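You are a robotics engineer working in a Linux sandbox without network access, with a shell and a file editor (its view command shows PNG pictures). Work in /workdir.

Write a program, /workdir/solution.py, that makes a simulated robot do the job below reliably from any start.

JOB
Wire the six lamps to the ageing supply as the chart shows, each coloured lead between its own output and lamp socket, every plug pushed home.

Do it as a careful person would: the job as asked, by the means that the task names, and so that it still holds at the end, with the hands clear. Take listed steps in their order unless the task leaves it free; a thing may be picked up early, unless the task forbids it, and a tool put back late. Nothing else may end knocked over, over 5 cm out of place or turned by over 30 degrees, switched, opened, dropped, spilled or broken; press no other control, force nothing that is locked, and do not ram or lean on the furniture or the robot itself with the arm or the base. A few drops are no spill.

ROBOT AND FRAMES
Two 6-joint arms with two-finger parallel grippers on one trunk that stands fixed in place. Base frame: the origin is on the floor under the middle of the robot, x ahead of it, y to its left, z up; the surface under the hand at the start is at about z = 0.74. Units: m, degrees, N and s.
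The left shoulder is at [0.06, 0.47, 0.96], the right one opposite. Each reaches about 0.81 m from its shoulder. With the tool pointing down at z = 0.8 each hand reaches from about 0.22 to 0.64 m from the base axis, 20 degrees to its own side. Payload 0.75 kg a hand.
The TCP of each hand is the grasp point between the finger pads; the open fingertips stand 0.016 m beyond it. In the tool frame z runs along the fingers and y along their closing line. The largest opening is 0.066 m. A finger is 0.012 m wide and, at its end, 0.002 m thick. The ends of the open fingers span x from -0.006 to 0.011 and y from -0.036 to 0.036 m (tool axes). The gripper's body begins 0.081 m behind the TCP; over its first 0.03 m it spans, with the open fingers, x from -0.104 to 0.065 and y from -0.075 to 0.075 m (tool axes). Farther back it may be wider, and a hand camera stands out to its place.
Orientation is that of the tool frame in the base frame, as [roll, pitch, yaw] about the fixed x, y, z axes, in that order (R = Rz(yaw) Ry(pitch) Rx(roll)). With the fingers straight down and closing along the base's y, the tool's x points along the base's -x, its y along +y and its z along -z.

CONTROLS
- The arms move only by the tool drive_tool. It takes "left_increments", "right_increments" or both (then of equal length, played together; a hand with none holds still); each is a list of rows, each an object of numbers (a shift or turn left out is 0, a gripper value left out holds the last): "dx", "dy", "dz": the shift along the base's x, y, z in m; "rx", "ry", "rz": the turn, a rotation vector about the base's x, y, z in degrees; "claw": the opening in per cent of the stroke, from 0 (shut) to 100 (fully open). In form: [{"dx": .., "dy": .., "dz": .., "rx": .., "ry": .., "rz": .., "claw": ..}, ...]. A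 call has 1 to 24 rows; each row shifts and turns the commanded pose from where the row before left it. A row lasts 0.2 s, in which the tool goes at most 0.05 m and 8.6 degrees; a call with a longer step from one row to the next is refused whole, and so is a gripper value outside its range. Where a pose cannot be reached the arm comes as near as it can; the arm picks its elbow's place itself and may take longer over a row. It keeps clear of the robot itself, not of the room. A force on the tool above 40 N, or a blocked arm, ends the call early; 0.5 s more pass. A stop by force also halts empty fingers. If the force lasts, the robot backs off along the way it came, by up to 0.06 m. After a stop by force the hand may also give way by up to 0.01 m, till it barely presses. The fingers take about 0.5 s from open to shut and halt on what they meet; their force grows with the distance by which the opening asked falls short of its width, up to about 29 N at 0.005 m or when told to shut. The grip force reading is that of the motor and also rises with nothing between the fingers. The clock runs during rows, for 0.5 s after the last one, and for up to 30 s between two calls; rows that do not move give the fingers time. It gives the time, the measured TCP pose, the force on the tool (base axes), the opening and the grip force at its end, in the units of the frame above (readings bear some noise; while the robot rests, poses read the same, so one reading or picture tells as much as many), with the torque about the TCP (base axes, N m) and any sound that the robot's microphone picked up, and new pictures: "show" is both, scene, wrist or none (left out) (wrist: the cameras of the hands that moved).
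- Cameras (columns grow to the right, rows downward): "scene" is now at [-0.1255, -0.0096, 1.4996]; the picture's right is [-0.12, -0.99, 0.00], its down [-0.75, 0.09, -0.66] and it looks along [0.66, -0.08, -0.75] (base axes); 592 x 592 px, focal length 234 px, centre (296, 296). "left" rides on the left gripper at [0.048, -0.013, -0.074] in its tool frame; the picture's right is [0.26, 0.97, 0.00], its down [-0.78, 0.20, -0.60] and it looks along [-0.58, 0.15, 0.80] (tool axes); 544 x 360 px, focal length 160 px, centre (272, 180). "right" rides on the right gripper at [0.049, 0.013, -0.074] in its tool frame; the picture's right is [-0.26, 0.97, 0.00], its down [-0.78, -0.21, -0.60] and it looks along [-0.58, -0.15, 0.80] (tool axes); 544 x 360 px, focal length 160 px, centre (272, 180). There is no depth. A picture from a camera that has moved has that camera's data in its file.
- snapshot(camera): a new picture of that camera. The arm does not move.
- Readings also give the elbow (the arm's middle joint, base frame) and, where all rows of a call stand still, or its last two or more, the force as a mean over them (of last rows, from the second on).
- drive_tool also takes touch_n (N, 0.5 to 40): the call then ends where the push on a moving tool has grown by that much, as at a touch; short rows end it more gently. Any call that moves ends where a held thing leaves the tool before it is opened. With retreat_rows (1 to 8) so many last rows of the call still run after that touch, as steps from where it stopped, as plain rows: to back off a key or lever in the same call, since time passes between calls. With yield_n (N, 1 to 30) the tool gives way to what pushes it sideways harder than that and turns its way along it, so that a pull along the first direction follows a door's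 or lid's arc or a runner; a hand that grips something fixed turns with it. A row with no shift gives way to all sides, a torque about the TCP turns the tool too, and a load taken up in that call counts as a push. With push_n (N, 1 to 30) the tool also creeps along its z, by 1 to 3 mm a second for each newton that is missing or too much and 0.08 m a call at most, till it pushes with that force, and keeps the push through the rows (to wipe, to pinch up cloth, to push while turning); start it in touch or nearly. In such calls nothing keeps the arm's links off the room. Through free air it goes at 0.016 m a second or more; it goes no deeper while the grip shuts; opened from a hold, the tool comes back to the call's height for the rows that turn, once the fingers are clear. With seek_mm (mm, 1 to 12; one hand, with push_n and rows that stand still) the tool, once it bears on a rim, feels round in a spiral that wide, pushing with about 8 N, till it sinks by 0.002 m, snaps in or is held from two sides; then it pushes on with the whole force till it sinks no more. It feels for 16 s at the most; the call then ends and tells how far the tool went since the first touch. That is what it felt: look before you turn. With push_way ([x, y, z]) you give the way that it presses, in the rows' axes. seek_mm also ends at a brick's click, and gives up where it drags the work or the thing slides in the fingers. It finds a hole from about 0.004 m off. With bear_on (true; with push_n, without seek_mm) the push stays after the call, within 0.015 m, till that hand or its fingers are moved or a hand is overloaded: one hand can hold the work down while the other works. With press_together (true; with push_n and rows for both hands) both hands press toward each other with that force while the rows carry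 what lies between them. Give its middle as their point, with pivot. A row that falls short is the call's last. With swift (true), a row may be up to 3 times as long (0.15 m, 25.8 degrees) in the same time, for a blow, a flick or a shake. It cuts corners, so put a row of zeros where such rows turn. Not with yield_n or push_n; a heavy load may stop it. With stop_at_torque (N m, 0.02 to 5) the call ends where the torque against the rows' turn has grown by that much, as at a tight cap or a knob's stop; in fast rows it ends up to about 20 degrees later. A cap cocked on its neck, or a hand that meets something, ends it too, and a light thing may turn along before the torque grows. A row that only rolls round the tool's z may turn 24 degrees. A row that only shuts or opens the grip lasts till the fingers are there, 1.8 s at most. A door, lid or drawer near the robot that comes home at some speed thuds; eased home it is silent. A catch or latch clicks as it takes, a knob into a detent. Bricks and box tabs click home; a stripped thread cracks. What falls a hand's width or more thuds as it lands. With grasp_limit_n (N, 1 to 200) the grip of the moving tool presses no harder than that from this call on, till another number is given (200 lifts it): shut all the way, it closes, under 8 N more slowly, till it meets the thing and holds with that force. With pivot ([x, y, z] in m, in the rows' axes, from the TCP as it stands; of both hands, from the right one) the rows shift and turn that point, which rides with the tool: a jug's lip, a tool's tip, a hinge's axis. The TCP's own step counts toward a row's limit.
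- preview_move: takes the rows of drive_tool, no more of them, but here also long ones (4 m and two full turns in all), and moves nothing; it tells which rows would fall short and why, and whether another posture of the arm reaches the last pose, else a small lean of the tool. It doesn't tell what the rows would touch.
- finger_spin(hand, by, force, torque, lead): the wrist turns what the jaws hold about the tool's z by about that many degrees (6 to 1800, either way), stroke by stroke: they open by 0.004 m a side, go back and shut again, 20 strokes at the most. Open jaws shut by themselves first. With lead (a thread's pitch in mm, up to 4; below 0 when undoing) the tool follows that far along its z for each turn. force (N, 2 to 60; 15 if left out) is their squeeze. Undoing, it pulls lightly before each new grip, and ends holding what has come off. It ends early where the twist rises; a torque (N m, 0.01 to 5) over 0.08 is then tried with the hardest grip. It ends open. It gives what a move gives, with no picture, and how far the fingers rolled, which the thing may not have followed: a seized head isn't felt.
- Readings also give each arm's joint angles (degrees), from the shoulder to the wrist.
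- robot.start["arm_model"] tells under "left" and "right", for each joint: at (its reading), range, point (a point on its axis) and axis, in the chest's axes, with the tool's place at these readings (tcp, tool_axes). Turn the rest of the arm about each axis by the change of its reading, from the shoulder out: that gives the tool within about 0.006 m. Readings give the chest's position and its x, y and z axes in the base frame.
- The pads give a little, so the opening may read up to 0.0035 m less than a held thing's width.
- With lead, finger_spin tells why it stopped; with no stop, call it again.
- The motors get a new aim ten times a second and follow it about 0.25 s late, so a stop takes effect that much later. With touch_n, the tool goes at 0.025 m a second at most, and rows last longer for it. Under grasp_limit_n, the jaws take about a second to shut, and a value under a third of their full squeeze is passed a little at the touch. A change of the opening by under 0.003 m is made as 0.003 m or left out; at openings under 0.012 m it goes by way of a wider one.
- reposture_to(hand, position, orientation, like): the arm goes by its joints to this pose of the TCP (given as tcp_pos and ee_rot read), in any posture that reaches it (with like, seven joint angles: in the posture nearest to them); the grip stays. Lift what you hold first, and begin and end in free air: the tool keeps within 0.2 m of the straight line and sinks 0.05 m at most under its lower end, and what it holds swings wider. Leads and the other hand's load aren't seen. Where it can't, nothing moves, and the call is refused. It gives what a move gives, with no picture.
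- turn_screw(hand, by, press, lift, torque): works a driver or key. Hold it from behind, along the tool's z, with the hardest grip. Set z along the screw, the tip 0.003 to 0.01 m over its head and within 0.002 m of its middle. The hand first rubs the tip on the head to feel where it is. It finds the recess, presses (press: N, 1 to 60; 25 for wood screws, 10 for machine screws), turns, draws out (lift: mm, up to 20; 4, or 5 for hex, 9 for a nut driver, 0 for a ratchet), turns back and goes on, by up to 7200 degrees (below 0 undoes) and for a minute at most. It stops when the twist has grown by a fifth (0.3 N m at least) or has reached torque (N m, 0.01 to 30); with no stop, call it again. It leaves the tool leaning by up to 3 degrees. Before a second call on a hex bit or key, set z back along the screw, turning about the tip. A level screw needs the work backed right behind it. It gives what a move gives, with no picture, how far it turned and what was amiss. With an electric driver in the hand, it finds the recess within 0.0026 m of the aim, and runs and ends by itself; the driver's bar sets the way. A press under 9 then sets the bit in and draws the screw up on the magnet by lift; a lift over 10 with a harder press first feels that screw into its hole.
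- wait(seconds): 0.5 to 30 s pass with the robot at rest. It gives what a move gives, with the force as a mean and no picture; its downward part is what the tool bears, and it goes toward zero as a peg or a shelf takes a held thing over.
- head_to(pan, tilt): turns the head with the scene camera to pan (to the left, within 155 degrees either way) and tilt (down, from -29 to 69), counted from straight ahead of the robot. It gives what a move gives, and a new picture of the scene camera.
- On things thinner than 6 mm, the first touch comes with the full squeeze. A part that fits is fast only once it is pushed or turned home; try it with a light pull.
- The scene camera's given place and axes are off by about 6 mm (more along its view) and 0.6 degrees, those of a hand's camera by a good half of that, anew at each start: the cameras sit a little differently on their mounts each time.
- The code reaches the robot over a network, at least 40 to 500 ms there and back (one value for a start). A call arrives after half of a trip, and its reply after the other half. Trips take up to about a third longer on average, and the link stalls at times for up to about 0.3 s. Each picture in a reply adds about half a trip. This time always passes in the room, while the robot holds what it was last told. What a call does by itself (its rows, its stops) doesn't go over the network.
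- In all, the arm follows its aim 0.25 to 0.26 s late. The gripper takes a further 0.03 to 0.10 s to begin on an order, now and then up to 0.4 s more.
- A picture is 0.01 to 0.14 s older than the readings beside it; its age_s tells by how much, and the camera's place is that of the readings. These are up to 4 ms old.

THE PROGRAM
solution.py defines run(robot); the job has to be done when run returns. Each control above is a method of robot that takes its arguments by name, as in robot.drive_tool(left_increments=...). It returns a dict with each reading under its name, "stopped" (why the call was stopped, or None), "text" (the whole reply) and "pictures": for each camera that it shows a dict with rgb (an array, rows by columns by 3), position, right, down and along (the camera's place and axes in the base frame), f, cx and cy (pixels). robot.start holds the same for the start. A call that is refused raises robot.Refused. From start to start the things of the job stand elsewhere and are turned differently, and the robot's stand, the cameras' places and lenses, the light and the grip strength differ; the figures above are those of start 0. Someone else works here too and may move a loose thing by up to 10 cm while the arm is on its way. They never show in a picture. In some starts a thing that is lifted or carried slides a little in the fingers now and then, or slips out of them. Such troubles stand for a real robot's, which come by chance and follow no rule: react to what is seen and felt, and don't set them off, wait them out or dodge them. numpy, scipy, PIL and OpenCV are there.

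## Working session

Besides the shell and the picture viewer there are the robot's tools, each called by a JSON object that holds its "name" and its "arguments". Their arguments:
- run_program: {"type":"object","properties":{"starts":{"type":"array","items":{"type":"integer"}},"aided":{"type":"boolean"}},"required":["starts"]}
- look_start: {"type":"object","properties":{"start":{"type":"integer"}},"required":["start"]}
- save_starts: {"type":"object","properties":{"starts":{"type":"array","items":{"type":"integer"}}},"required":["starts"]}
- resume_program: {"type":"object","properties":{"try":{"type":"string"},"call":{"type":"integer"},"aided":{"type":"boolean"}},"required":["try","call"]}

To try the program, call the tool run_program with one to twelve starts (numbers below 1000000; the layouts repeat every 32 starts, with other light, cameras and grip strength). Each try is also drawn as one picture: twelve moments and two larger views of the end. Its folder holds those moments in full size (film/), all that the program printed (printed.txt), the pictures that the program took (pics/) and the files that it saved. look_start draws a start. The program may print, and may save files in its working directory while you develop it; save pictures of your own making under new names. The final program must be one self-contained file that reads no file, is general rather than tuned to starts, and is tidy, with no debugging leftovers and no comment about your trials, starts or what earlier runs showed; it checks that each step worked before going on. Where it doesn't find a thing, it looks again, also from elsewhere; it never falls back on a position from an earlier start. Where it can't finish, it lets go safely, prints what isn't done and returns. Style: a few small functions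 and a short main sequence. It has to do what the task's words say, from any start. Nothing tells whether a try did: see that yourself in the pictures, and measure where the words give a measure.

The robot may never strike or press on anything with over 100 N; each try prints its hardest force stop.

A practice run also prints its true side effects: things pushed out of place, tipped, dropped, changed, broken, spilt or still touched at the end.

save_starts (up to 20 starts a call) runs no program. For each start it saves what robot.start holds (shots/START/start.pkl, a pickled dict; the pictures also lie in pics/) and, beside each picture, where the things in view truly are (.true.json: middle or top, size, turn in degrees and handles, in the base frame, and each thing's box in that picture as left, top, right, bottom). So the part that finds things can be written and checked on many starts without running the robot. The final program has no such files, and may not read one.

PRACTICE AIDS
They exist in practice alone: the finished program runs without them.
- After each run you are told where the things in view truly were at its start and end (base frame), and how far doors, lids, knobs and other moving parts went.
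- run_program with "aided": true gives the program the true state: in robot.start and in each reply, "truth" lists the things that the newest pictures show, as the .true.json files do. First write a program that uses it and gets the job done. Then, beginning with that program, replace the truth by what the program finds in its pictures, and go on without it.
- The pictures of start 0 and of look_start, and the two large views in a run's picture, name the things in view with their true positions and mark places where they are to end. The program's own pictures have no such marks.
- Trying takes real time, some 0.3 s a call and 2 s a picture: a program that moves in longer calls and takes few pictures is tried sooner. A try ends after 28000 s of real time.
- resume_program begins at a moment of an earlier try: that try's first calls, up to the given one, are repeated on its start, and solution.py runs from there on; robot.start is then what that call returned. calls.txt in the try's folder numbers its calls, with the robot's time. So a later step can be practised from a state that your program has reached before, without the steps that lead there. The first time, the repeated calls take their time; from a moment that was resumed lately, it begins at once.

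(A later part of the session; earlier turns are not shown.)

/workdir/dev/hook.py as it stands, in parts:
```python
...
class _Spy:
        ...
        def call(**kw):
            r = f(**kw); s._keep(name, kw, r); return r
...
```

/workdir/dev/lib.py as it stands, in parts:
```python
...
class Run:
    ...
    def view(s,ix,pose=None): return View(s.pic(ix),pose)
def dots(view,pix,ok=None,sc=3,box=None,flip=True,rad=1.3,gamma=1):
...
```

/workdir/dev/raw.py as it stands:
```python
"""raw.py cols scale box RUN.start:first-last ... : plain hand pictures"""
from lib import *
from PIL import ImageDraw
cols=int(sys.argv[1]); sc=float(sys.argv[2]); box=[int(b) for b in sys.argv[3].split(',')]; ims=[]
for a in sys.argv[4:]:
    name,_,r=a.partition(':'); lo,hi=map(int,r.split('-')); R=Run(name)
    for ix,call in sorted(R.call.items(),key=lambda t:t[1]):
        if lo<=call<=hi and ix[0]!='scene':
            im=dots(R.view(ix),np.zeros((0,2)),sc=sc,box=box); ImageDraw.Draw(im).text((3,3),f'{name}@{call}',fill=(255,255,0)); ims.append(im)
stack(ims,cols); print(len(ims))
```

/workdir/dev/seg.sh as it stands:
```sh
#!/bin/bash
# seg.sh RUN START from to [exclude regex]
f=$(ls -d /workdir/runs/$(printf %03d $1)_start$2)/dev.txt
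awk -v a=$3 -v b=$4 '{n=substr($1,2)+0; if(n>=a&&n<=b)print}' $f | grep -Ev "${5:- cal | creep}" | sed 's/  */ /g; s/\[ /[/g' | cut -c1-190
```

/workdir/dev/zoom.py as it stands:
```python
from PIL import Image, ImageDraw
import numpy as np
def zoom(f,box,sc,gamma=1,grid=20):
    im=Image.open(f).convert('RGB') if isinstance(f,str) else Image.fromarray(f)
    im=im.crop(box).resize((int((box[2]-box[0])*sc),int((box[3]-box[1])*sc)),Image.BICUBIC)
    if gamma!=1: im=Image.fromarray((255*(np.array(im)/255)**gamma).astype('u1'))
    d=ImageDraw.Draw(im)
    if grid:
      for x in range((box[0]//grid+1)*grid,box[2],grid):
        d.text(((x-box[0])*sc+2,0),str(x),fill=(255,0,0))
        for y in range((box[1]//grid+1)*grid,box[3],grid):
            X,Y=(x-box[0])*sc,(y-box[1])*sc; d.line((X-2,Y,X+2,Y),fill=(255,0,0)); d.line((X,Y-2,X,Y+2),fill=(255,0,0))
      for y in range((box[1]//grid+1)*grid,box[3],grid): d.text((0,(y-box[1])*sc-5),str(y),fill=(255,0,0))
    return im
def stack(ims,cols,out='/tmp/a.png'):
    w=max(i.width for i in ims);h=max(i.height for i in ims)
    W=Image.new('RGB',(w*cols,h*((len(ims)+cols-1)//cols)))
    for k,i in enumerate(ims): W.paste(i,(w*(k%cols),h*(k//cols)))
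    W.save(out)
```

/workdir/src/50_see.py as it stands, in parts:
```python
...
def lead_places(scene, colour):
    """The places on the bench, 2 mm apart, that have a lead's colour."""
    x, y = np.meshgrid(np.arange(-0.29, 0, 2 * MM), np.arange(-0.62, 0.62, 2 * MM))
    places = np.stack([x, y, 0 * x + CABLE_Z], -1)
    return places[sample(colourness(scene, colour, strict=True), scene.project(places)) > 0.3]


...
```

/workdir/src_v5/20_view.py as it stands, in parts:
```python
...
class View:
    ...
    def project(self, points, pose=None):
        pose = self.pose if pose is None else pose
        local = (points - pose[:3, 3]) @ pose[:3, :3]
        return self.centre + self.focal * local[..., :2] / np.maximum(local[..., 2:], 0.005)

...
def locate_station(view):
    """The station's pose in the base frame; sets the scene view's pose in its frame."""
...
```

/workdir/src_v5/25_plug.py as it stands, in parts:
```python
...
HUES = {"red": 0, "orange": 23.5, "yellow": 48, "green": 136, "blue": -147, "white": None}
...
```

```bash
cd /workdir && sh dev/seg.sh 24 57 420 548 'creep|cal |found|cover|sight' | cut -c1-120; cd dev; python3 raw.py 3 2 150,60,420,300 24.57:474-474 24.57:494-494 24.57:513-513 24.51:285-285 24.51:324-324 24.50:640-640
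```

```text
[423] sunk [-3.03 0.31 -2.32] [2.4 -2. 8.3]
[424] closed [-3.03 0.31 -2.32] 0.0135 [2.6 -3.1 5.2]
[426] held [-1.3 0.6 -1.7 -0.7 -4.9 -0. ] 0.75 at [-67. 315.6 51.6 8.9 -0.4 -11.9]
[428] held [-1.7 0.7 -2.2 -1.9 -2. 0.2] 0.8 at [-80.3 77.1 57.4 -0.4 2.7 0.7]
[432] held [-1.6 0.5 -1.9 -0.4 -3. 0.1] 0.77 at [-33. 73.4 39.4 1.6 -1.3 -0.9]
[439] push 0 [-10.4 74.5 39.6 1.4 -1.5 -0.9] [-10.1 9.3 2.3] 
[440] push 3 [-9.2 73.1 40.3 1.3 -1.6 -1.1] [-12.1 8.1 2.1] 
[441] push 3 [-8.5 73.1 40.4 1.5 -1.7 -1.2] [-13.9 9.3 2.3] 
[442] push 6 [-7.5 73.1 40.4 1.4 -1.7 -1.1] [-16.2 8.6 3.6] 
[443] push 9 [-6. 73.5 40.3 1.6 -1.7 -1.3] [-14. 3.8 1.9] 
[444] push 9 [-5.8 73.5 40.3 1.6 -1.7 -1.3] [-17.3 5.5 1.3] 
[445] push 12 [-5.2 73.4 40.2 1.7 -1.8 -1.6] [-21.3 6. 3.5] 
[446] push 15 [-3.9 74.1 40.3 2.2 -1.9 -1.8] [-27.9 9.1 1.7] 
[447] push 15 [-3.1 74.5 40.4 2.1 -2. -1.8] [-28.9 10.8 2.5] 
[448] push 18 [-2.3 74.4 40.2 2.2 -2. -1.9] [-32.9 11.1 3.2] 
[449] pushed 18 [-2.5 74.4 40.6 2.2 -1.9 -1.6] [-11.6 9.9 1.4] 
[449] touch
[451] held [-1.2 0.8 -2.3 -0.9 -1.3 0.8] 0.73 at [-63.4 72.6 39.3 1.7 -0.4 -0.8]
[455] held [-1. 0.6 -2.1 0.6 -3.2 0.7] 0.75 at [-31.3 74.5 40.4 0.9 -2. -0.4]
[460] push 0 [-11.1 75.6 39. 1. -2. -0.3] [-8.6 9.5 2.7] 
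[461] push 0 [-9.1 74.8 38.6 1. -2. -0.4] [-11.2 9.4 1.8] 
[462] push 0 [-9. 74.7 38.6 1. -1.7 -0.2] [-14. 12.1 4.8] 
[463] push 3 [-8.8 74.7 38.5 1. -1.6 -0.3] [-19.1 12.8 6.2] 
[464] push 6 [-6. 75.4 39.5 1.3 -1.8 -0.3] [-15.5 7.3 3.6] 
[465] push 6 [-5.2 75.5 39.5 1.3 -1.9 -0.3] [-22.5 13.3 5.4] 
[466] push 9 [-4.3 75.5 39.5 1.6 -1.8 -0.5] [-27.4 13.5 5.7] 
[467] push 12 [-2.6 75.4 39.3 1.6 -2. -0.7] [-26.1 9.8 5.8] 
[468] push 12 [-2.2 75.4 39.4 1.6 -2. -0.6] [-31.2 14.1 6.4] 
[469] push 15 [-0.1 75.4 38.7 1.7 -2.1 -0.7] [-26.4 5.5 5. ] snap
[470] push 15 [-0.1 75.3 38.7 1.7 -2.1 -0.7] [-31.9 11. 6.4] snap
[471] pushed 15 [-0.7 75.4 39.6 1.7 -2.2 -0.2] [-7.7 6.1 3.4] snap
[474] seated 2 [-3.6 -0.2 -0.1 4.4 -0.4 0.7] 0.94
[474] EVENT reseat
[481] sunk [-0.61 -0.51 -2.05] [2.6 -2.5 4.3]
[482] closed [-0.61 -0.51 -2.05] 0.012 [2.1 -2.1 5.1]
[483] push 0 [-3.2 74.7 41.3 -0.5 -0.6 -0.2] [-6.9 6. 6.5] 
[484] push 3 [-3.1 74.6 41.1 -0.2 -0.5 -0.2] [-11.7 7. 8.4] 
[485] push 6 [-3.1 74.6 40.9 -0.1 -0.5 -0.3] [-16. 6.4 6.1] 
[486] push 9 [-3. 74.4 40.8 -0.1 -0.5 -0.3] [-20.9 8.8 7.4] 
[487] push 12 [-2.7 74.5 40.7 0. -0.6 -0.4] [-21. 4.6 7.2] 
[488] push 15 [-2. 74.3 40.6 0. -0.8 -0.5] [-23.2 5.1 8. ] 
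[489] push 18 [-1.7 74.2 40.4 0.2 -0.9 -0.7] [-33.2 10.3 8.3] 
[490] pushed 18 [-2.1 74.2 41. 0.1 -1. -0.4] [-6.9 5.1 5.4] 
[494] seated 2 [-3.8 -0.1 0.1 4. -0.4 0.5] 0.96
[494] EVENT reseat
[501] sunk [-1.97 0.47 -1.32] [2.6 -2.2 4.8]
[502] closed [-1.97 0.47 -1.32] 0.012 [2.9 -2.8 5.5]
[503] push 0 [-1.8 74.3 41. -1.2 -1.4 0.4] [-10. 8. 6.5] 
[504] push 3 [-1.8 74.3 40.7 -1. -1.4 0. ] [-6.4 0.9 7.3] 
[505] push 6 [-1.6 74.5 40.1 -1. -1.3 -0. ] [-13.7 6. 6.7] 
[506] push 9 [-1.5 74.5 39.9 -0.9 -1.4 0. ] [-14. 1.5 6.8] 
[507] push 12 [-1.3 74.6 39.9 -0.9 -1.4 -0. ] [-17.6 0.8 7.5] 
[508] push 15 [-1.1 74.5 40.1 -0.7 -1.5 -0.3] [-22.2 3.5 6.5] 
[509] push 18 [-0.8 74.7 40. -0.6 -1.6 -0.3] [-25.3 2.2 6.9] 
[510] pushed 18 [-1.1 74.6 40.6 -0.6 -1.7 -0.2] [-5.2 3. 3.7] 
[513] seated 2 [-3.8 -0.1 0.1 4. -0.3 0.7] 0.94
[513] EVENT pull2
[520] sunk [-2.23 1.59 -2.25] [-1.7 0.6 5.1]
[521] closed [-2.23 1.59 -2.25] 0.012 [-3.3 2.7 6.4]
[528] seated E [-0.5 -0.1 0.2 2.5 -0.3 -0.3] 0.95
[530] seated D [-0.1 -0. -0.1 0.3 0.4 -0.2] 0.96
[532] seated 6 [-0.5 -0. -0.1 -4.2 -0.1 -0.1] 0.96
[535] seated 4 [-0.3 0.2 -0.1 3.5 0.5 -0.5] 0.94
[537] seated 3 [0.1 0.2 -0.2 24.3 0.2 -0.1] 0.94
[539] seated 1 [-0.7 -0.1 0. 1.5 -0. 1.6] 0.92
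[541] seated C [-0.5 -0.3 0.1 -0.8 0.3 3.1] 0.93
[543] seated B [-3.1 0.2 0.2 -24.6 0.1 -0.2] 0.1
[545] seated B [-2.4 -0.1 -0. 53.3 0. 0. ] 0.1
[547] seated B [-3.3 -0.1 -0. 56.8 0. 0.1] 0.1
[547] EVENT outB
6
```

View /tmp/a.png

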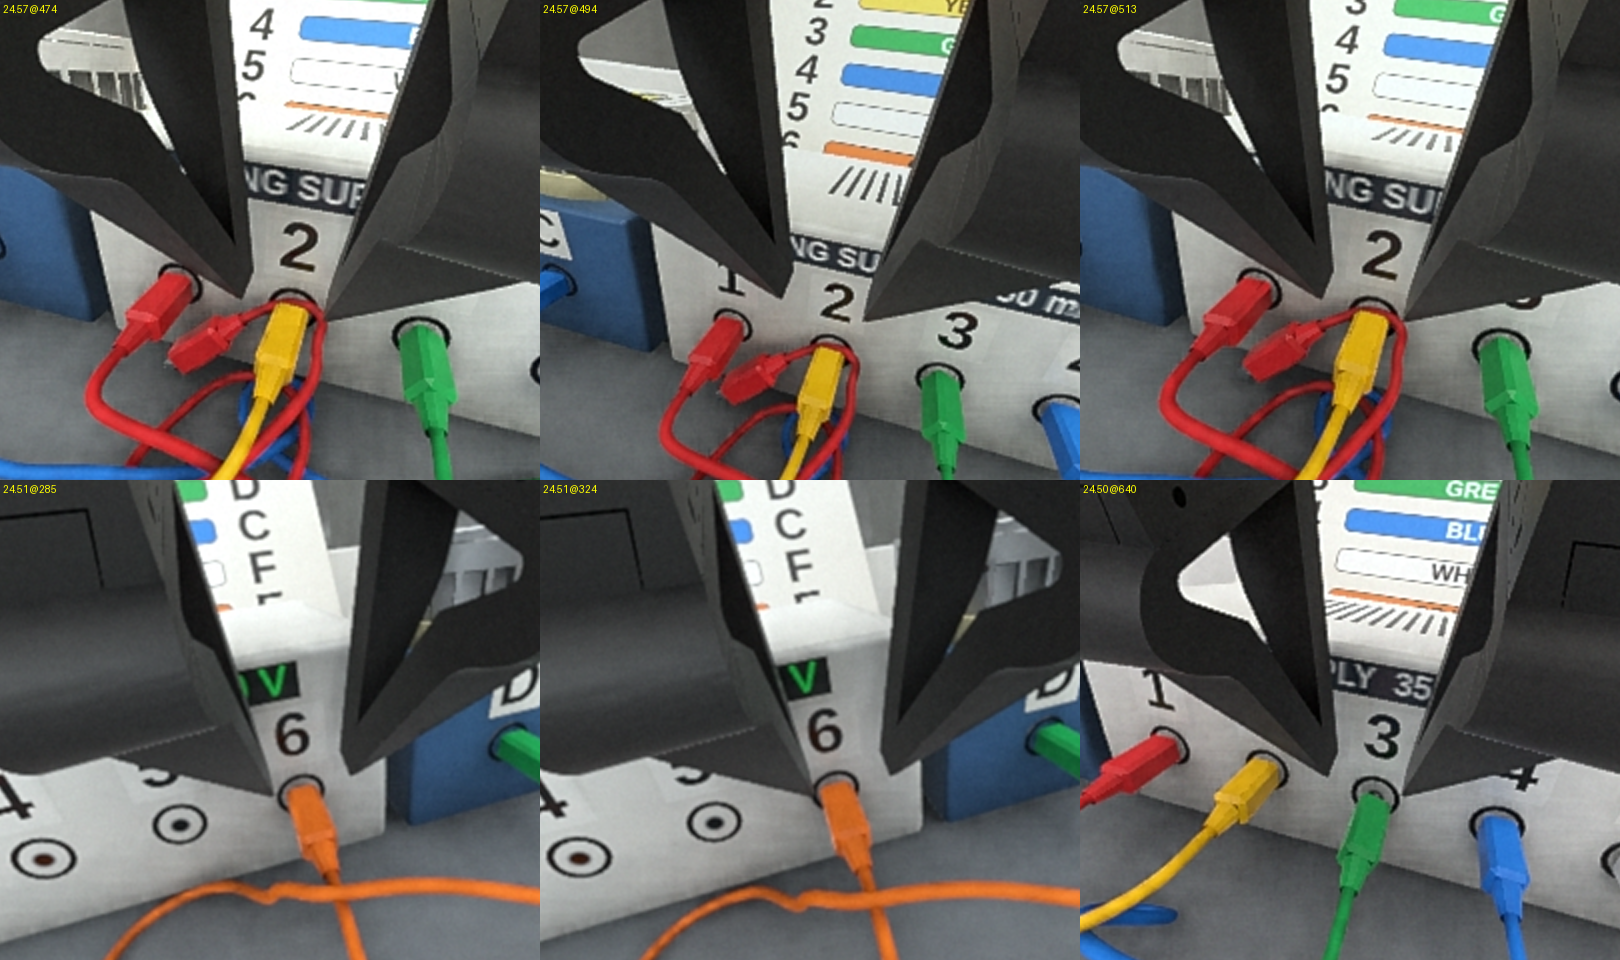

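```bash
cd /workdir/dev; python3 raw.py 4 1.45 130,50,410,310 24.57:412-428 24.51:214-230 23.34:226-241
```

```text
12
```

View /tmp/a.png

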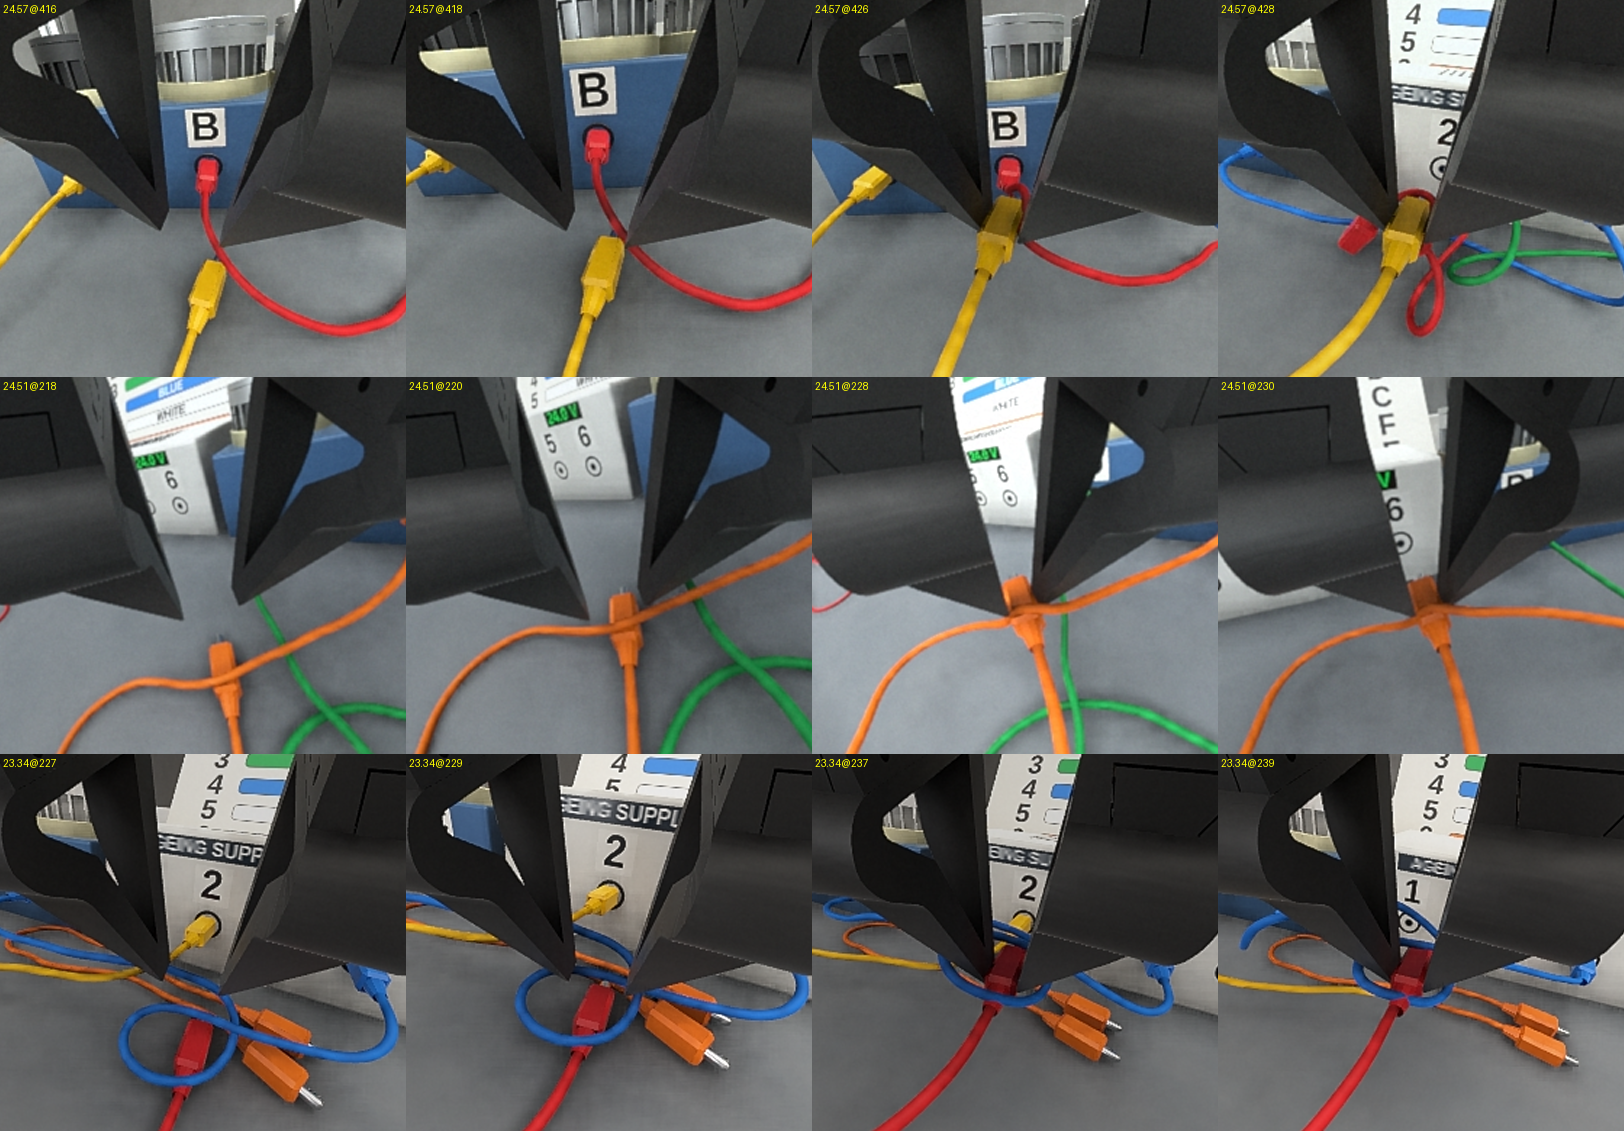

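```bash
cd /workdir/dev; python3 scm.py 3 24.55:30 24.55:160 24.55:376 24.56:30 24.56:250 24.56:351 24.57:30 24.57:260 24.57:368 24.75:30 24.75:230 24.75:354 24.77:30 24.77:270 24.77:581
```

```text
(no output)
```

View /tmp/a.png

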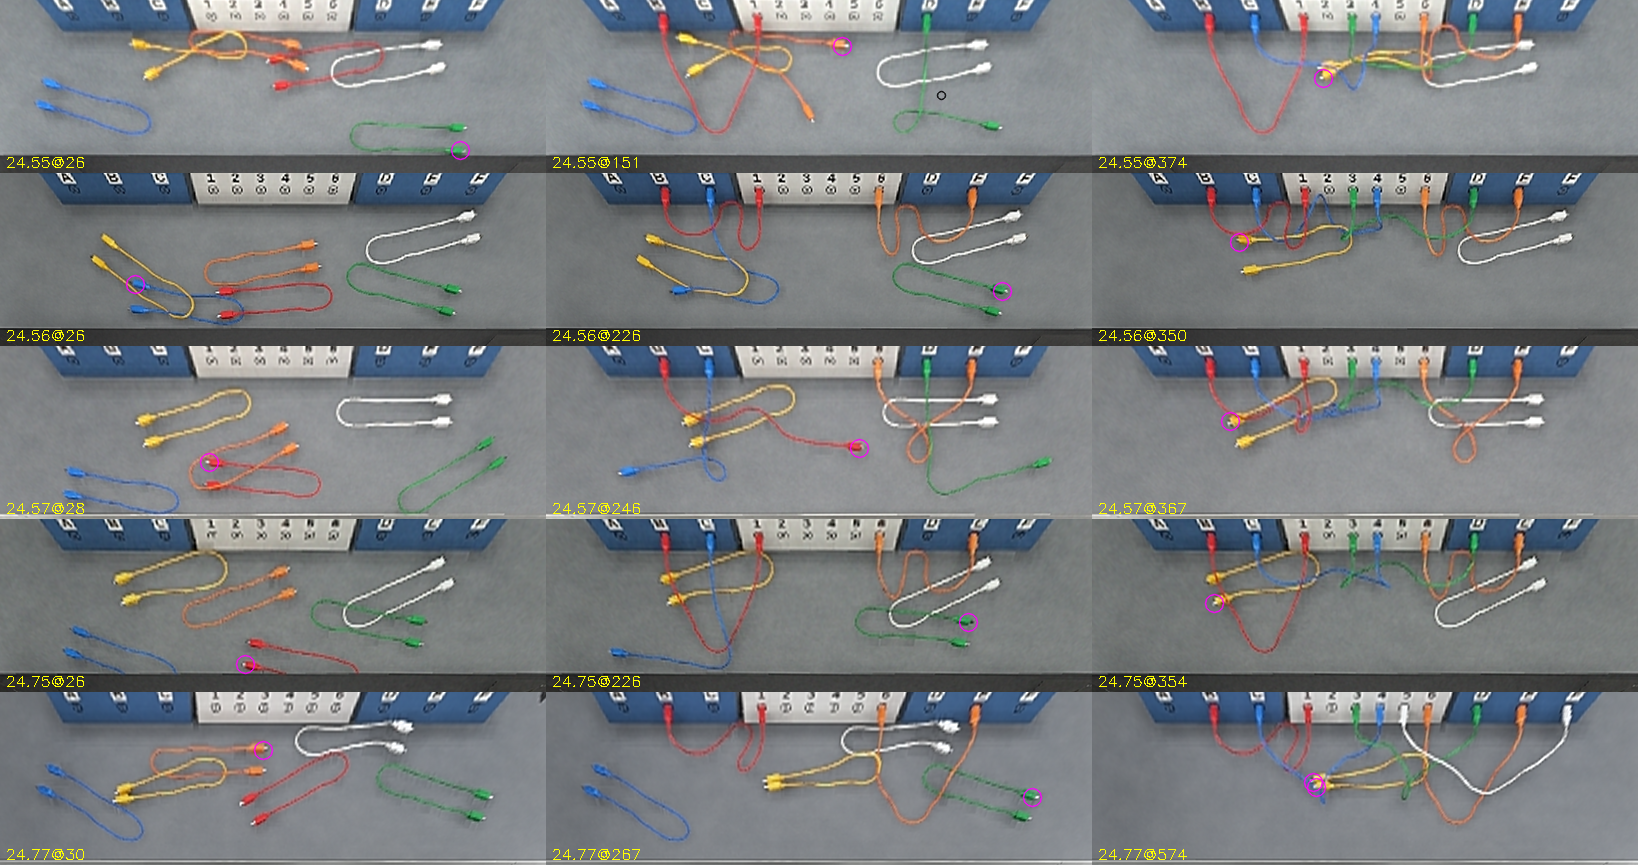

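```bash
cd /workdir; for a in "55 446 470" "55 710 731" "55 1029 1050" "57 1016 1046" "57 1342 1365"; do set -- $a; sh dev/seg.sh 24 $1 $2 $3 'creep|cal |found|cover|sight' | cut -c1-120 | tr '\n' ' '; echo; done; cd dev; python3 scm.py 3 24.55:448 24.55:712 24.55:1031 24.57:1018 24.57:1344 24.50:30; cp /tmp/a.png /tmp/b.png; python3 raw.py 5 1.15 130,50,410,310 24.55:452-455 24.55:716-719 24.55:1035-1038 24.57:1022-1025 24.57:1348-1351; python3 -c "
from PIL import Image
a,b=Image.open('/tmp/a.png'),Image.open('/tmp/b.png'); c=Image.new('RGB',(max(a.width,b.width),a.height+b.height)); c.paste(b,(0,0)); c.paste(a,(0,b.height)); c.save('/tmp/a.png')"
```

```text
[448] tug right [-55.1 -174.9 2.5 0. 0. 105.6] (180, 15, 12) 67 109 [-152.56 -14.64 6.5 ] [452] cable -1 0.7825948159375334 [454] cable 0 0.6882438659667969 [463] sunk [0.47 2.07 -0.88] [-9.1 -10.9 4.6] [464] closed [0.47 2.07 -0.88] 0.0028 [-3.2 -4.3 4.7] [464] tug by [-24.93 -100. 0. ] [465] clutch 0.0036 [466] tugged 0.0036 [470] seated E [-0.2 -0.3 0.1 2.1 0.6 0.9] 0.93 
[712] tug right [-46. -286.4 2.5 -0. -0. -178.8] (180, 27, -12) 56 108 [-97.03 -57.99 6.5 ] [715] cable -1 0.7411937396755388 [717] cable 1 0.7802687080715003 [726] sunk [2.48 0.68 -1.2 ] [-9.2 -6.7 9.1] [727] closed [2.48 0.68 -1.2 ] 0.0032 [-4.9 -4.3 5.4] [727] tug by [-113.97 -120. 0. ] [728] clutch 0.0036 [729] tugged 0.0036 
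[1031] tug left [-91.4 107.6 2.5 -0. -0. -96.3] (0, 27, 0) 65 103 [-186.77 63.28 2.5 ] [1034] cable -3 0.7800730998297083 [1036] cable 1 0.6244624678111919 [1045] sunk [0.74 0.72 -0.32] [3.3 -2. 1.8] [1046] closed [0.74 0.72 -0.32] 0.0024 [2.5 -0.2 2.4] [1046] tug by [-8.65 200. 0. ] [1047] clutch 0.0036 [1048] tugged 0.004 
[1018] tug left [-51.3 120.2 2.5 0. 0. 5. ] (0, 27, 0) 78 92 [-0.21 133.03 2.5 ] [1021] cable 2 0.8521780124754209 [1023] cable -2 0.833937924632994 [1032] sunk [-1.52 3.08 -2.27] [3.7 -4.4 2.6] [1033] closed [-1.52 3.08 -2.27] 0.0 [2.6 -1.7 1.6] [1036] higher 0.0 [1039] higher 0.0002 [1042] higher 0.0011 [1042] tug by [-148.67 20. 0. ] [1043] clutch 0.0027 [1044] tugged 0.0027 
[1344] tug left [-72.8 122.1 2.5 0. 0. 56.9] (0, 27, 0) 67 89 [-80.58 199.81 2.5 ] [1347] cable 9 0.4409378745055476 [1349] cable 3 0.4811662270117074 [1358] sunk [2.21 -1.74 -0.78] [-9. 9.7 4.9] [1359] closed [2.21 -1.74 -0.78] 0.0042 [-9.4 10.7 6.7] [1359] tug by [-67.23 -80. 0. ] [1360] clutch 0.0059 [1361] tugged 0.0065 
6
```

View /tmp/a.png

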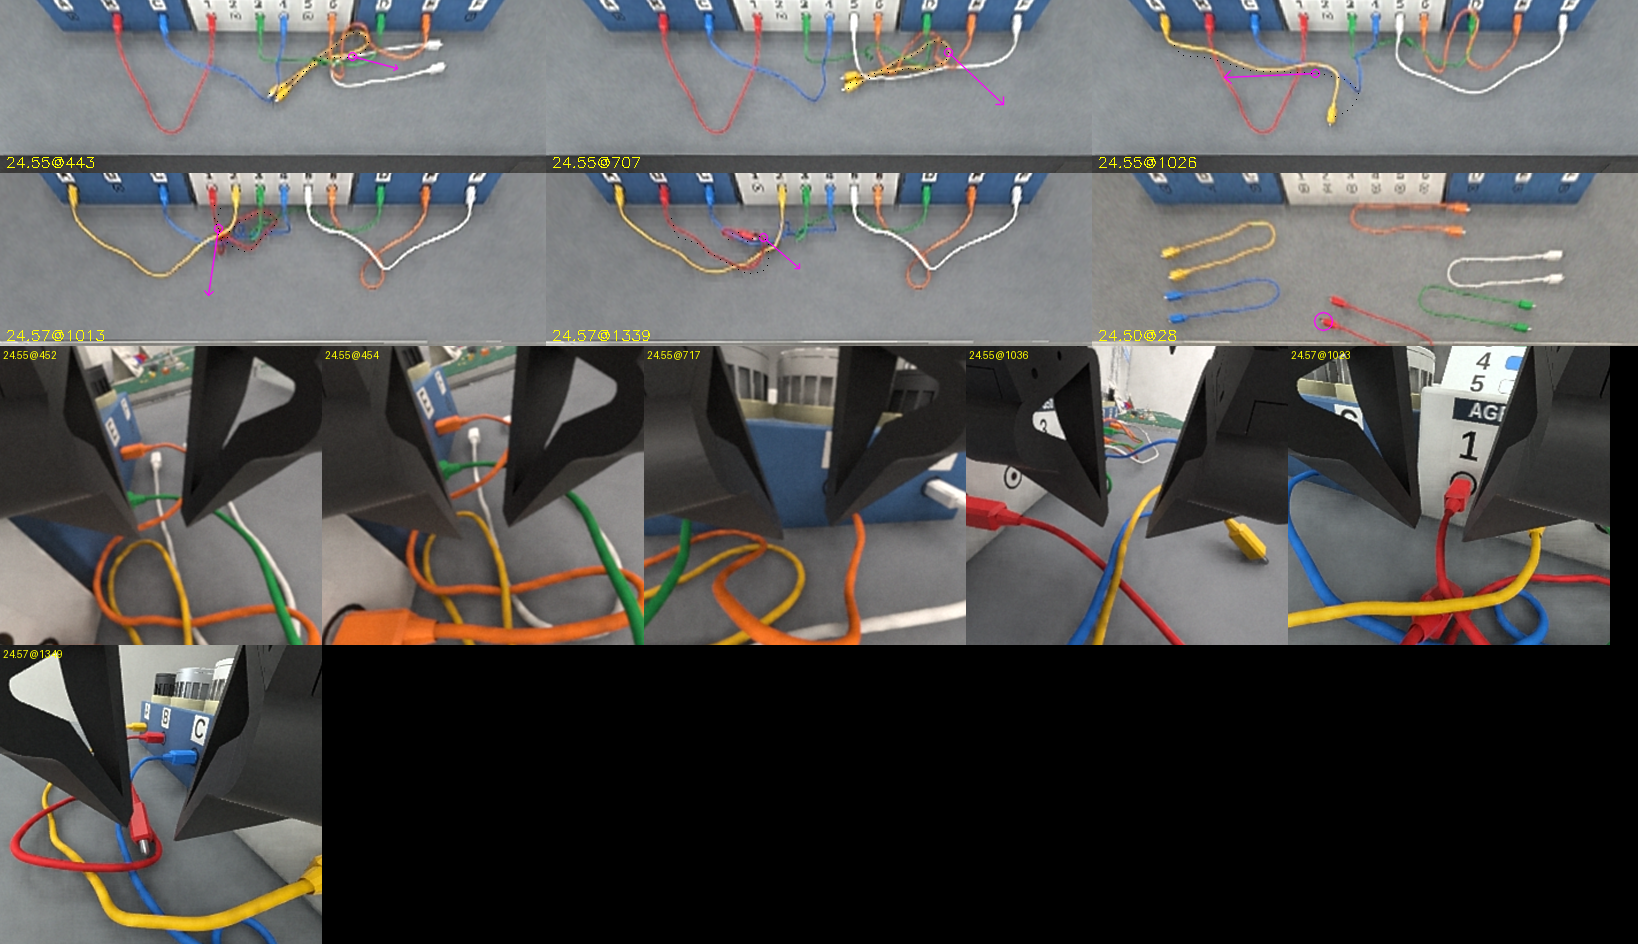

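```bash
cd /workdir; sh dev/seg.sh 24 55 985 1027 'creep|cal ' | cut -c1-150;  sh dev/seg.sh 24 57 1175 1340 'creep|cal |cable|sunk|closed|clutch|tugged|seated' | cut -c1-150; cd dev; python3 raw.py 4 1.3 100,30,440,330 24.55:993-995 24.55:1019-1021 24.57:1182-1184 24.57:1249-1251 24.57:1285-1287 24.56:398-400 24.55:384-386 24.77:588-590
```

```text
[986] found yellow 1.04[-200 73 172] 0.57[-24 430 75] 0.45[-109 56 -15] 0.44[-40 395 90]
[986] ===== yellow 2 16 0
[986] pick left (0, 27, 0) True [-200.9 73.7 6.5 0. 0. 172.5]
[990] sight 0.95[-203.6 74.9 5.8 -43.8 22.2 150.5]
[990] cover 0.0
[990] pick left (0, 27, 0) True [-203.6 74.9 5.8 -43.8 22.2 150.5]
[993] sight 0.89[-202.9 74.7 7. -43. 27.8 149.5]
[993] cover 0.0
[995] sight
[995] TROUBLE no yellow plug lies there
[1000] found yellow 1.05[-200 73 172] 0.57[-24 428 75] 0.49[-111 56 -15] 0.45[-41 349 -97]
[1000] ===== yellow 2 17 1
[1005] tug left [-99.3 59. 2.5 -0. -0. -105.6] (180, 27, 0) 75 103 [-192.07 62.51 2.5 ]
[1008] cable -24 0.0
[1008] TROUBLE the yellow cable is not there
[1012] found yellow 1.05[-200 73 172] 0.57[-24 430 75] 0.46[-107 56 -15] 0.43[-36 361 -90]
[1012] ===== yellow 2 18 2
[1012] pick left (0, 27, 0) True [-200.9 73.7 6.5 0. 0. 172.5]
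[1016] sight 0.93[-203.2 74.8 6.1 -44.1 22.7 150.1]
[1016] cover 0.0
[1016] pick left (0, 27, 0) True [-203.2 74.8 6.1 -44.1 22.7 150.1]
[1019] sight 0.86[-203.8 75.4 6.2 -42.4 27.5 148.8]
[1019] cover 0.0
[1021] sight
[1021] TROUBLE no yellow plug lies there
[1026] found yellow 1.06[-200 73 172] 0.57[-24 430 75] 0.47[-109 56 -15] 0.45[-40 395 90]
[1026] ===== yellow 2 19 3
[1175] tug by [-42.36 -80. 0. ]
[1181] found red 0.95[-81 125 -105] 0.49[-136 115 -82] 0.43[-47 322 67] 0.41[-67 261 -105]
[1181] ===== red 1 19 0
[1181] pick left (0, 21, 10) True [-81.4 125.4 6.5 -0. -0. -105. ]
[1184] sight
[1184] TROUBLE no red plug lies there
[1188] found red 0.94[-81 125 -105] 0.49[-140 119 -90] 0.43[-47 320 67] 0.41[-69 259 -105]
[1188] ===== red 1 20 1
[1193] tug left [-124.5 97.3 2.5 0. 0. -5. ] (0, 27, 0) 59 87 [-82.52 185.73 2.5 ]
[1208] tug by [4.52 -0. 0. ]
[1214] found red 0.82[-79 140 -112] 0.52[-127 116 -67] 0.43[-127 180 -112] 0.43[-47 324 67]
[1214] ===== red 1 21 0
[1220] EVENT out1
[1222] found red 0.81[-79 140 -112] 0.51[-129 118 -67] 0.45[-47 324 67] 0.43[-127 180 -112]
[1222] ===== red 1 22 1
[1227] tug left [-126.6 102.5 2.5 0. 0. 1.2] (0, 27, 0) 58 88 [-78.94 196.25 2.5 ]
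[1242] tug by [6.57 -0. 0. ]
[1248] found red 0.84[-76 148 -120] 0.51[-129 122 -67] 0.49[-71 125 -97] 0.44[-34 332 52]
[1248] ===== red 1 23 0
[1248] pick left (0, 21, 20) True [-76.5 148.7 6.5 -0. -0. -120. ]
[1251] sight
[1251] TROUBLE no red plug lies there
[1255] found red 0.84[-76 148 -120] 0.51[-129 122 -67] 0.48[-41 329 60] 0.39[-17 337 37]
[1255] ===== red 1 24 1
[1260] tug left [-136.2 110.4 2.5 0. 0. -25. ] (0, 15, 0) 55 103 [-78.09 138.83 2.5 ]
[1278] higher 0.0011
[1278] tug by [-3.82 -0. 0. ]
[1284] found red 0.86[-77 144 -112] 0.50[-21 335 37] 0.49[-122 119 -52] 0.39[-131 190 -112]
[1284] ===== red 1 25 0
[1284] pick left (15, 21, 10) True [-77. 144. 6.5 -0. -0. -112.5]
[1287] sight
[1287] TROUBLE no red plug lies there
[1291] found red 0.86[-77 144 -112] 0.49[-21 335 37] 0.49[-127 122 -60] 0.39[-121 222 -135]
[1291] ===== red 1 26 1
[1296] tug left [-156.2 157.9 2.5 -0. -0. -103.8] (0, 27, 0) 45 87 [-79.04 200.66 2.5 ]
[1311] tug by [16.23 -0. 0. ]
[1317] found red 0.89[-75 144 -112] 0.52[-129 126 -67] 0.43[-23 337 37] 0.39[-129 192 -112]
[1317] ===== red 1 27 0
[1317] pick left (15, 21, 10) True [-75. 144. 6.5 -0. -0. -112.5]
[1320] sight
[1320] TROUBLE no red plug lies there
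[1324] found red 0.88[-75 144 -112] 0.52[-129 126 -67] 0.44[-23 337 37] 0.39[-77 264 -112]
[1324] ===== red 1 28 1
[1330] EVENT out1
[1332] found red 0.87[-75 144 -112] 0.51[-129 126 -67] 0.48[-23 337 37] 0.44[-75 113 -97]
[1332] ===== red 1 29 2
[1332] pick left (15, 21, 10) True [-75. 144. 6.5 -0. -0. -112.5]
[1335] sight
[1335] TROUBLE no red plug lies there
[1339] found red 0.89[-75 144 -112] 0.51[-129 126 -67] 0.44[-23 337 37] 0.40[-129 192 -112]
[1339] ===== red 1 30 3
10
```

View /tmp/a.png

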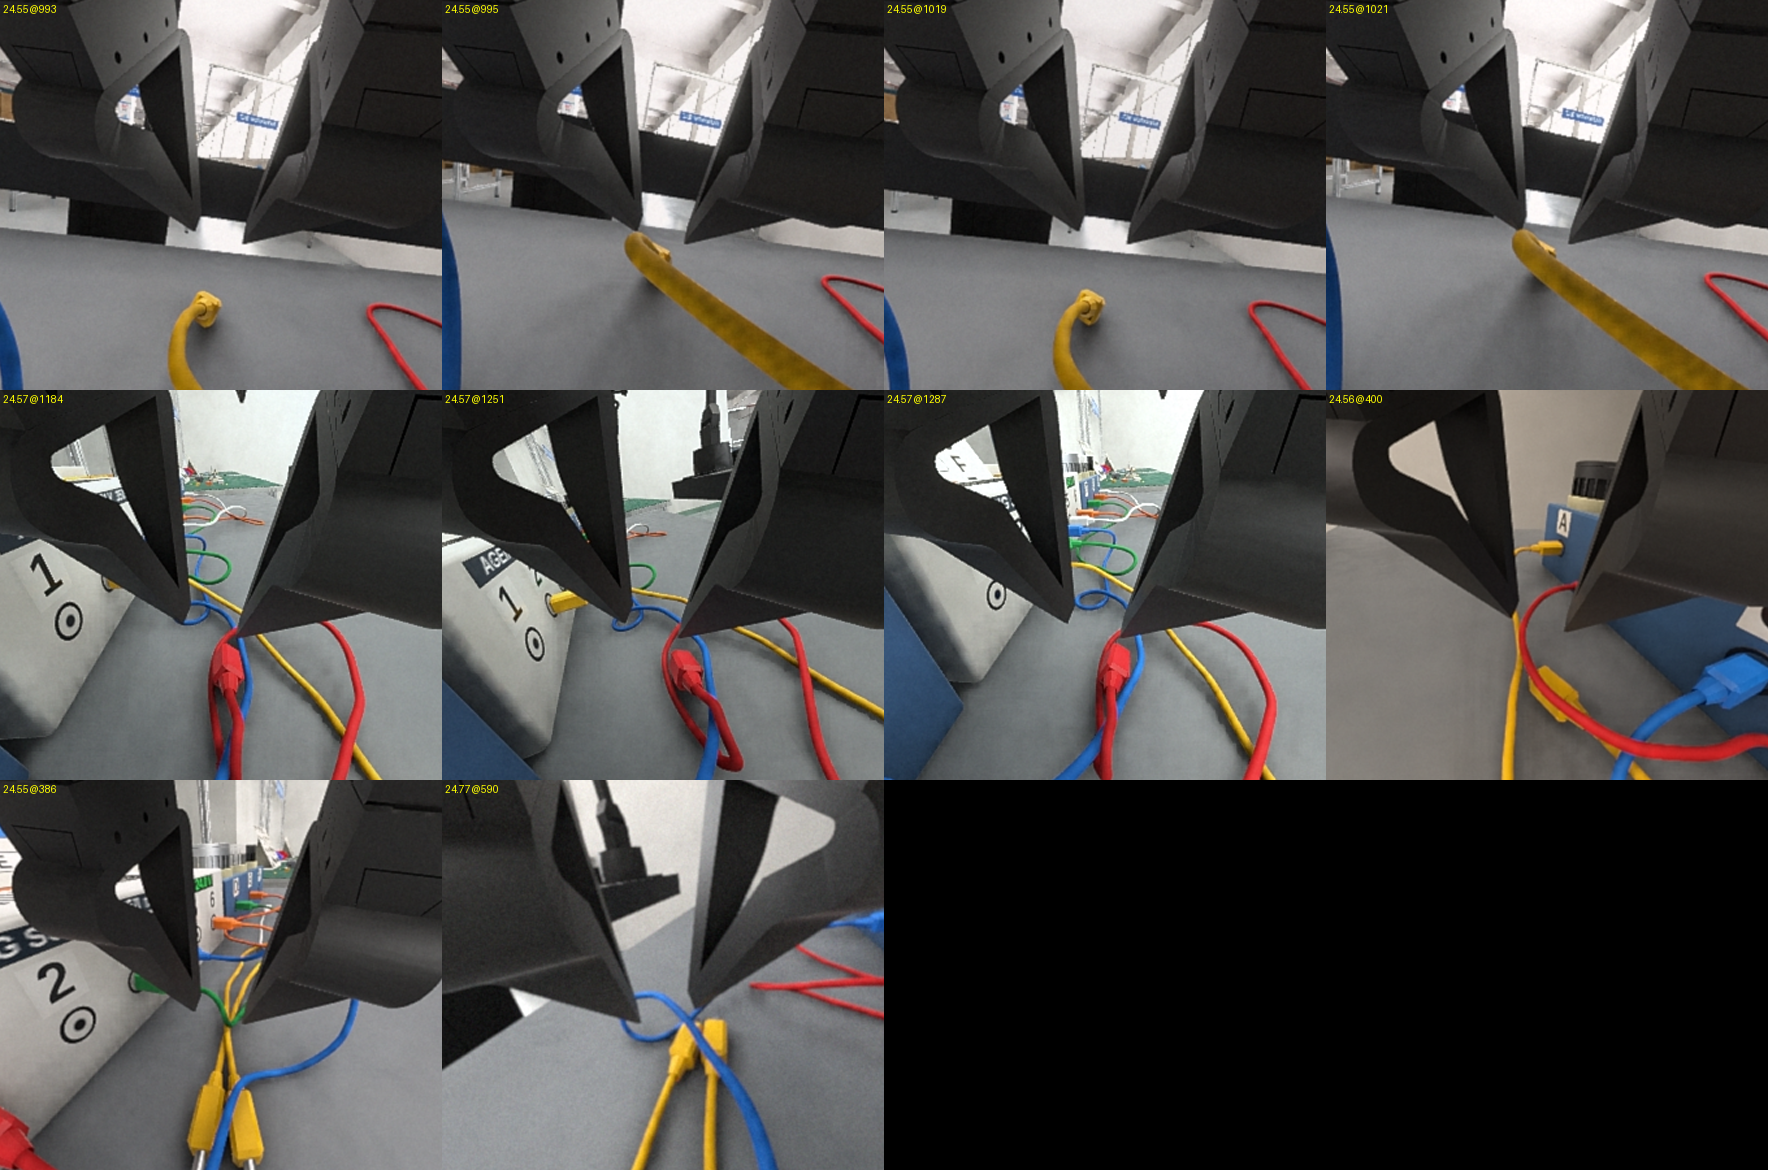

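```bash
cd /workdir/dev; cat > /tmp/t.py <<'EOF'
from lib import *
ims=[]
for name in ('24.50','24.77','23.36'):
    R=Run(name); sc=sorted((c,ix) for ix,c in R.call.items() if ix[0]=='scene'); st=[ix for k,ix,_ in R.notes if k=='station']
    v0=R.view(st[-1]); locate_station(v0); v=R.view([ix for c,ix in sc if c>15][0],v0.pose)
    print(name,[(c[0],len(P),round(P[:,1].mean(),2),round(np.median(P[:,1]),2)) for c in HUES for P in [lead_places(v,c)]])
    P=np.array([(x,s*y,0) for x in np.arange(-.3,0.01,.05) for y in (.46,.54,.62) for s in(1,-1)])
    ims.append(dots(v,v.project(P),sc=1,flip=False))
stack(ims,3)
EOF
PYTHONPATH=. python3 /tmp/t.py
```

```text
Traceback (most recent call last):
  File "/tmp/t.py", line 1, in <module>
    from lib import *
  File "/workdir/dev/lib.py", line 6, in <module>
    exec(''.join(open(f).read() for f in sorted(glob.glob('/workdir/src/*.py'))))
    ~~~~^^^^^^^^^^^^^^^^^^^^^^^^^^^^^^^^^^^^^^^^^^^^^^^^^^^^^^^^^^^^^^^^^^^^^^^^^
  File "<string>", line 10, in <module>
ModuleNotFoundError: No module named 'cv2'
```

View /tmp/a.png

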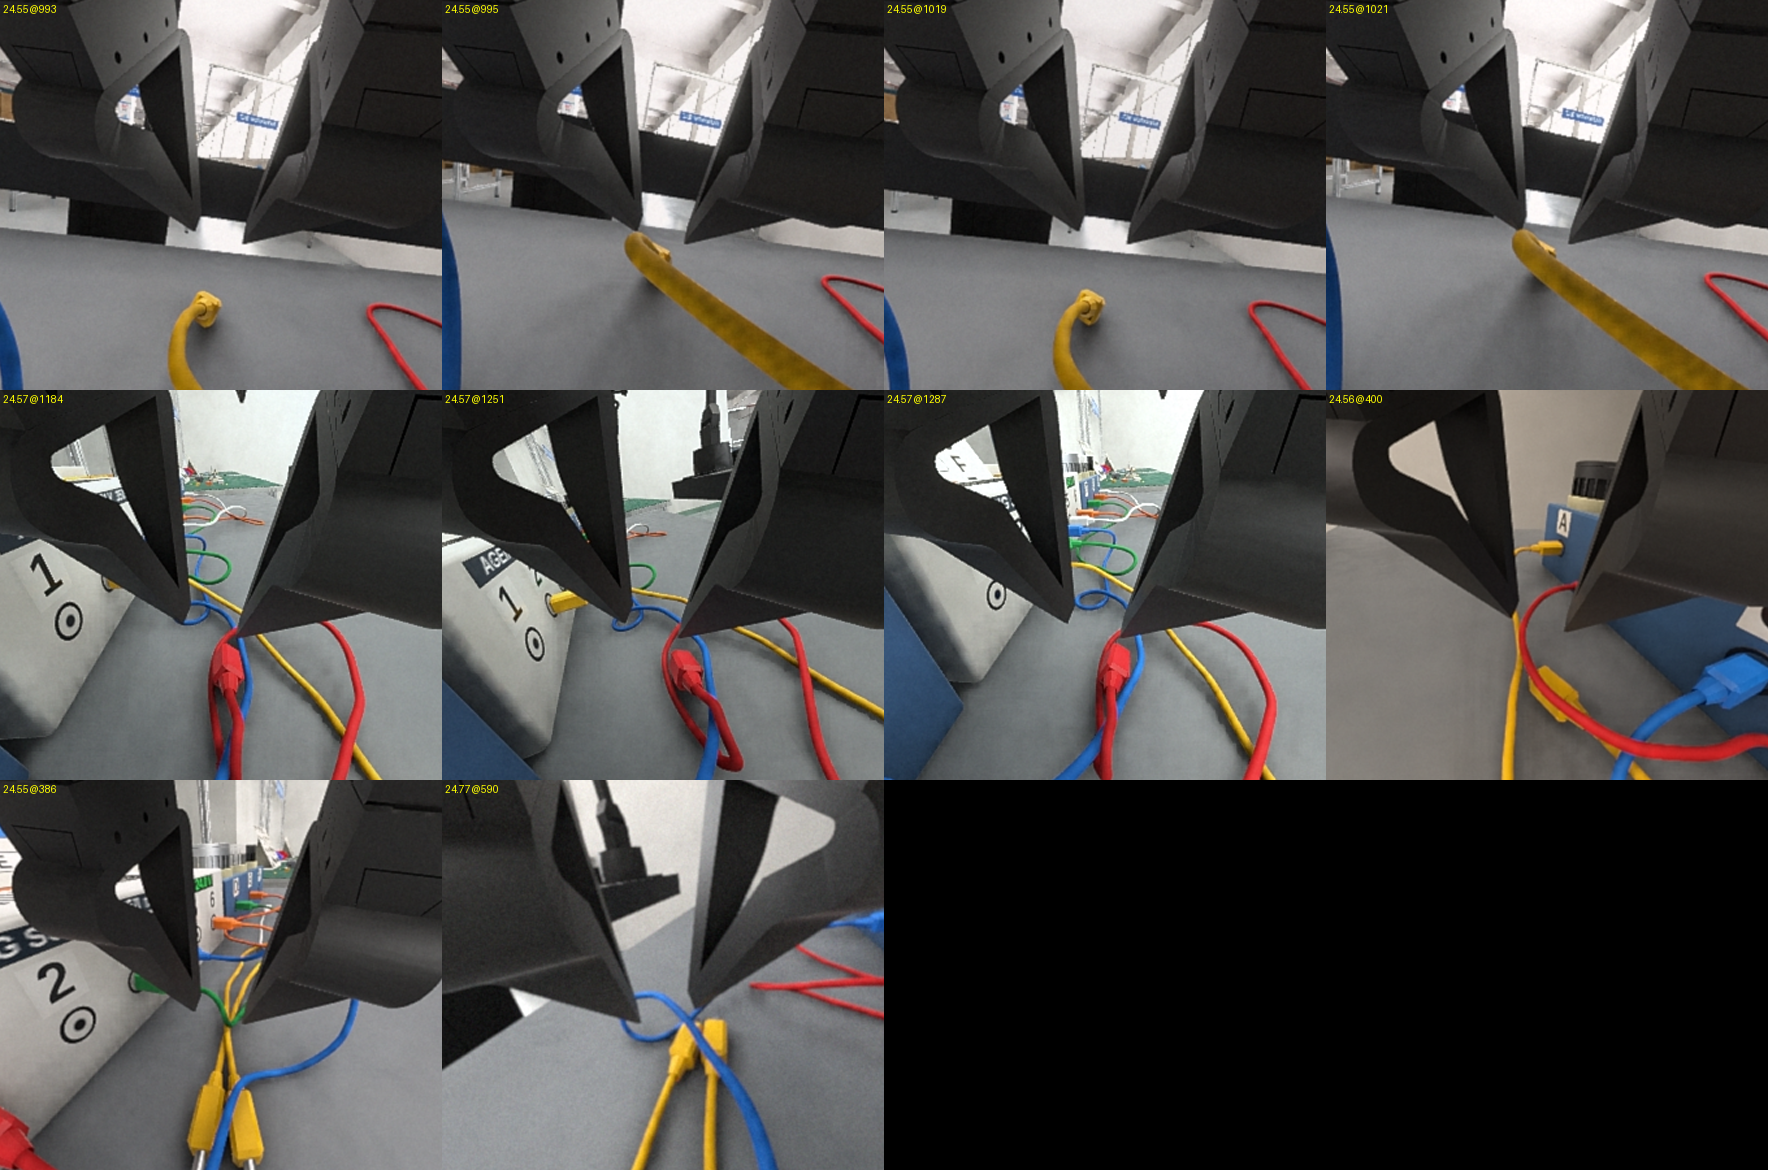

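```bash
cd /workdir/dev; cp /tmp/t.py t45.py; python3 t45.py
```

```text
24.50 [('r', 831, np.float64(0.02), np.float64(0.04)), ('o', 537, np.float64(-0.18), np.float64(-0.19)), ('y', 640, np.float64(0.37), np.float64(0.41)), ('g', 421, np.float64(-0.33), np.float64(-0.34)), ('b', 725, np.float64(0.36), np.float64(0.4)), ('w', 1145, np.float64(-0.32), np.float64(-0.33))]
24.77 [('r', 1273, np.float64(-0.04), np.float64(-0.03)), ('o', 1091, np.float64(0.12), np.float64(0.09)), ('y', 1030, np.float64(0.26), np.float64(0.28)), ('g', 664, np.float64(-0.39), np.float64(-0.44)), ('b', 907, np.float64(0.42), np.float64(0.43)), ('w', 1125, np.float64(-0.17), np.float64(-0.18))]
23.36 [('r', 1429, np.float64(-0.01), np.float64(-0.01)), ('o', 1061, np.float64(-0.02), np.float64(-0.04)), ('y', 1004, np.float64(0.27), np.float64(0.31)), ('g', 794, np.float64(-0.41), np.float64(-0.44)), ('b', 1040, np.float64(0.27), np.float64(0.29)), ('w', 1116, np.float64(-0.18), np.float64(-0.19))]
```

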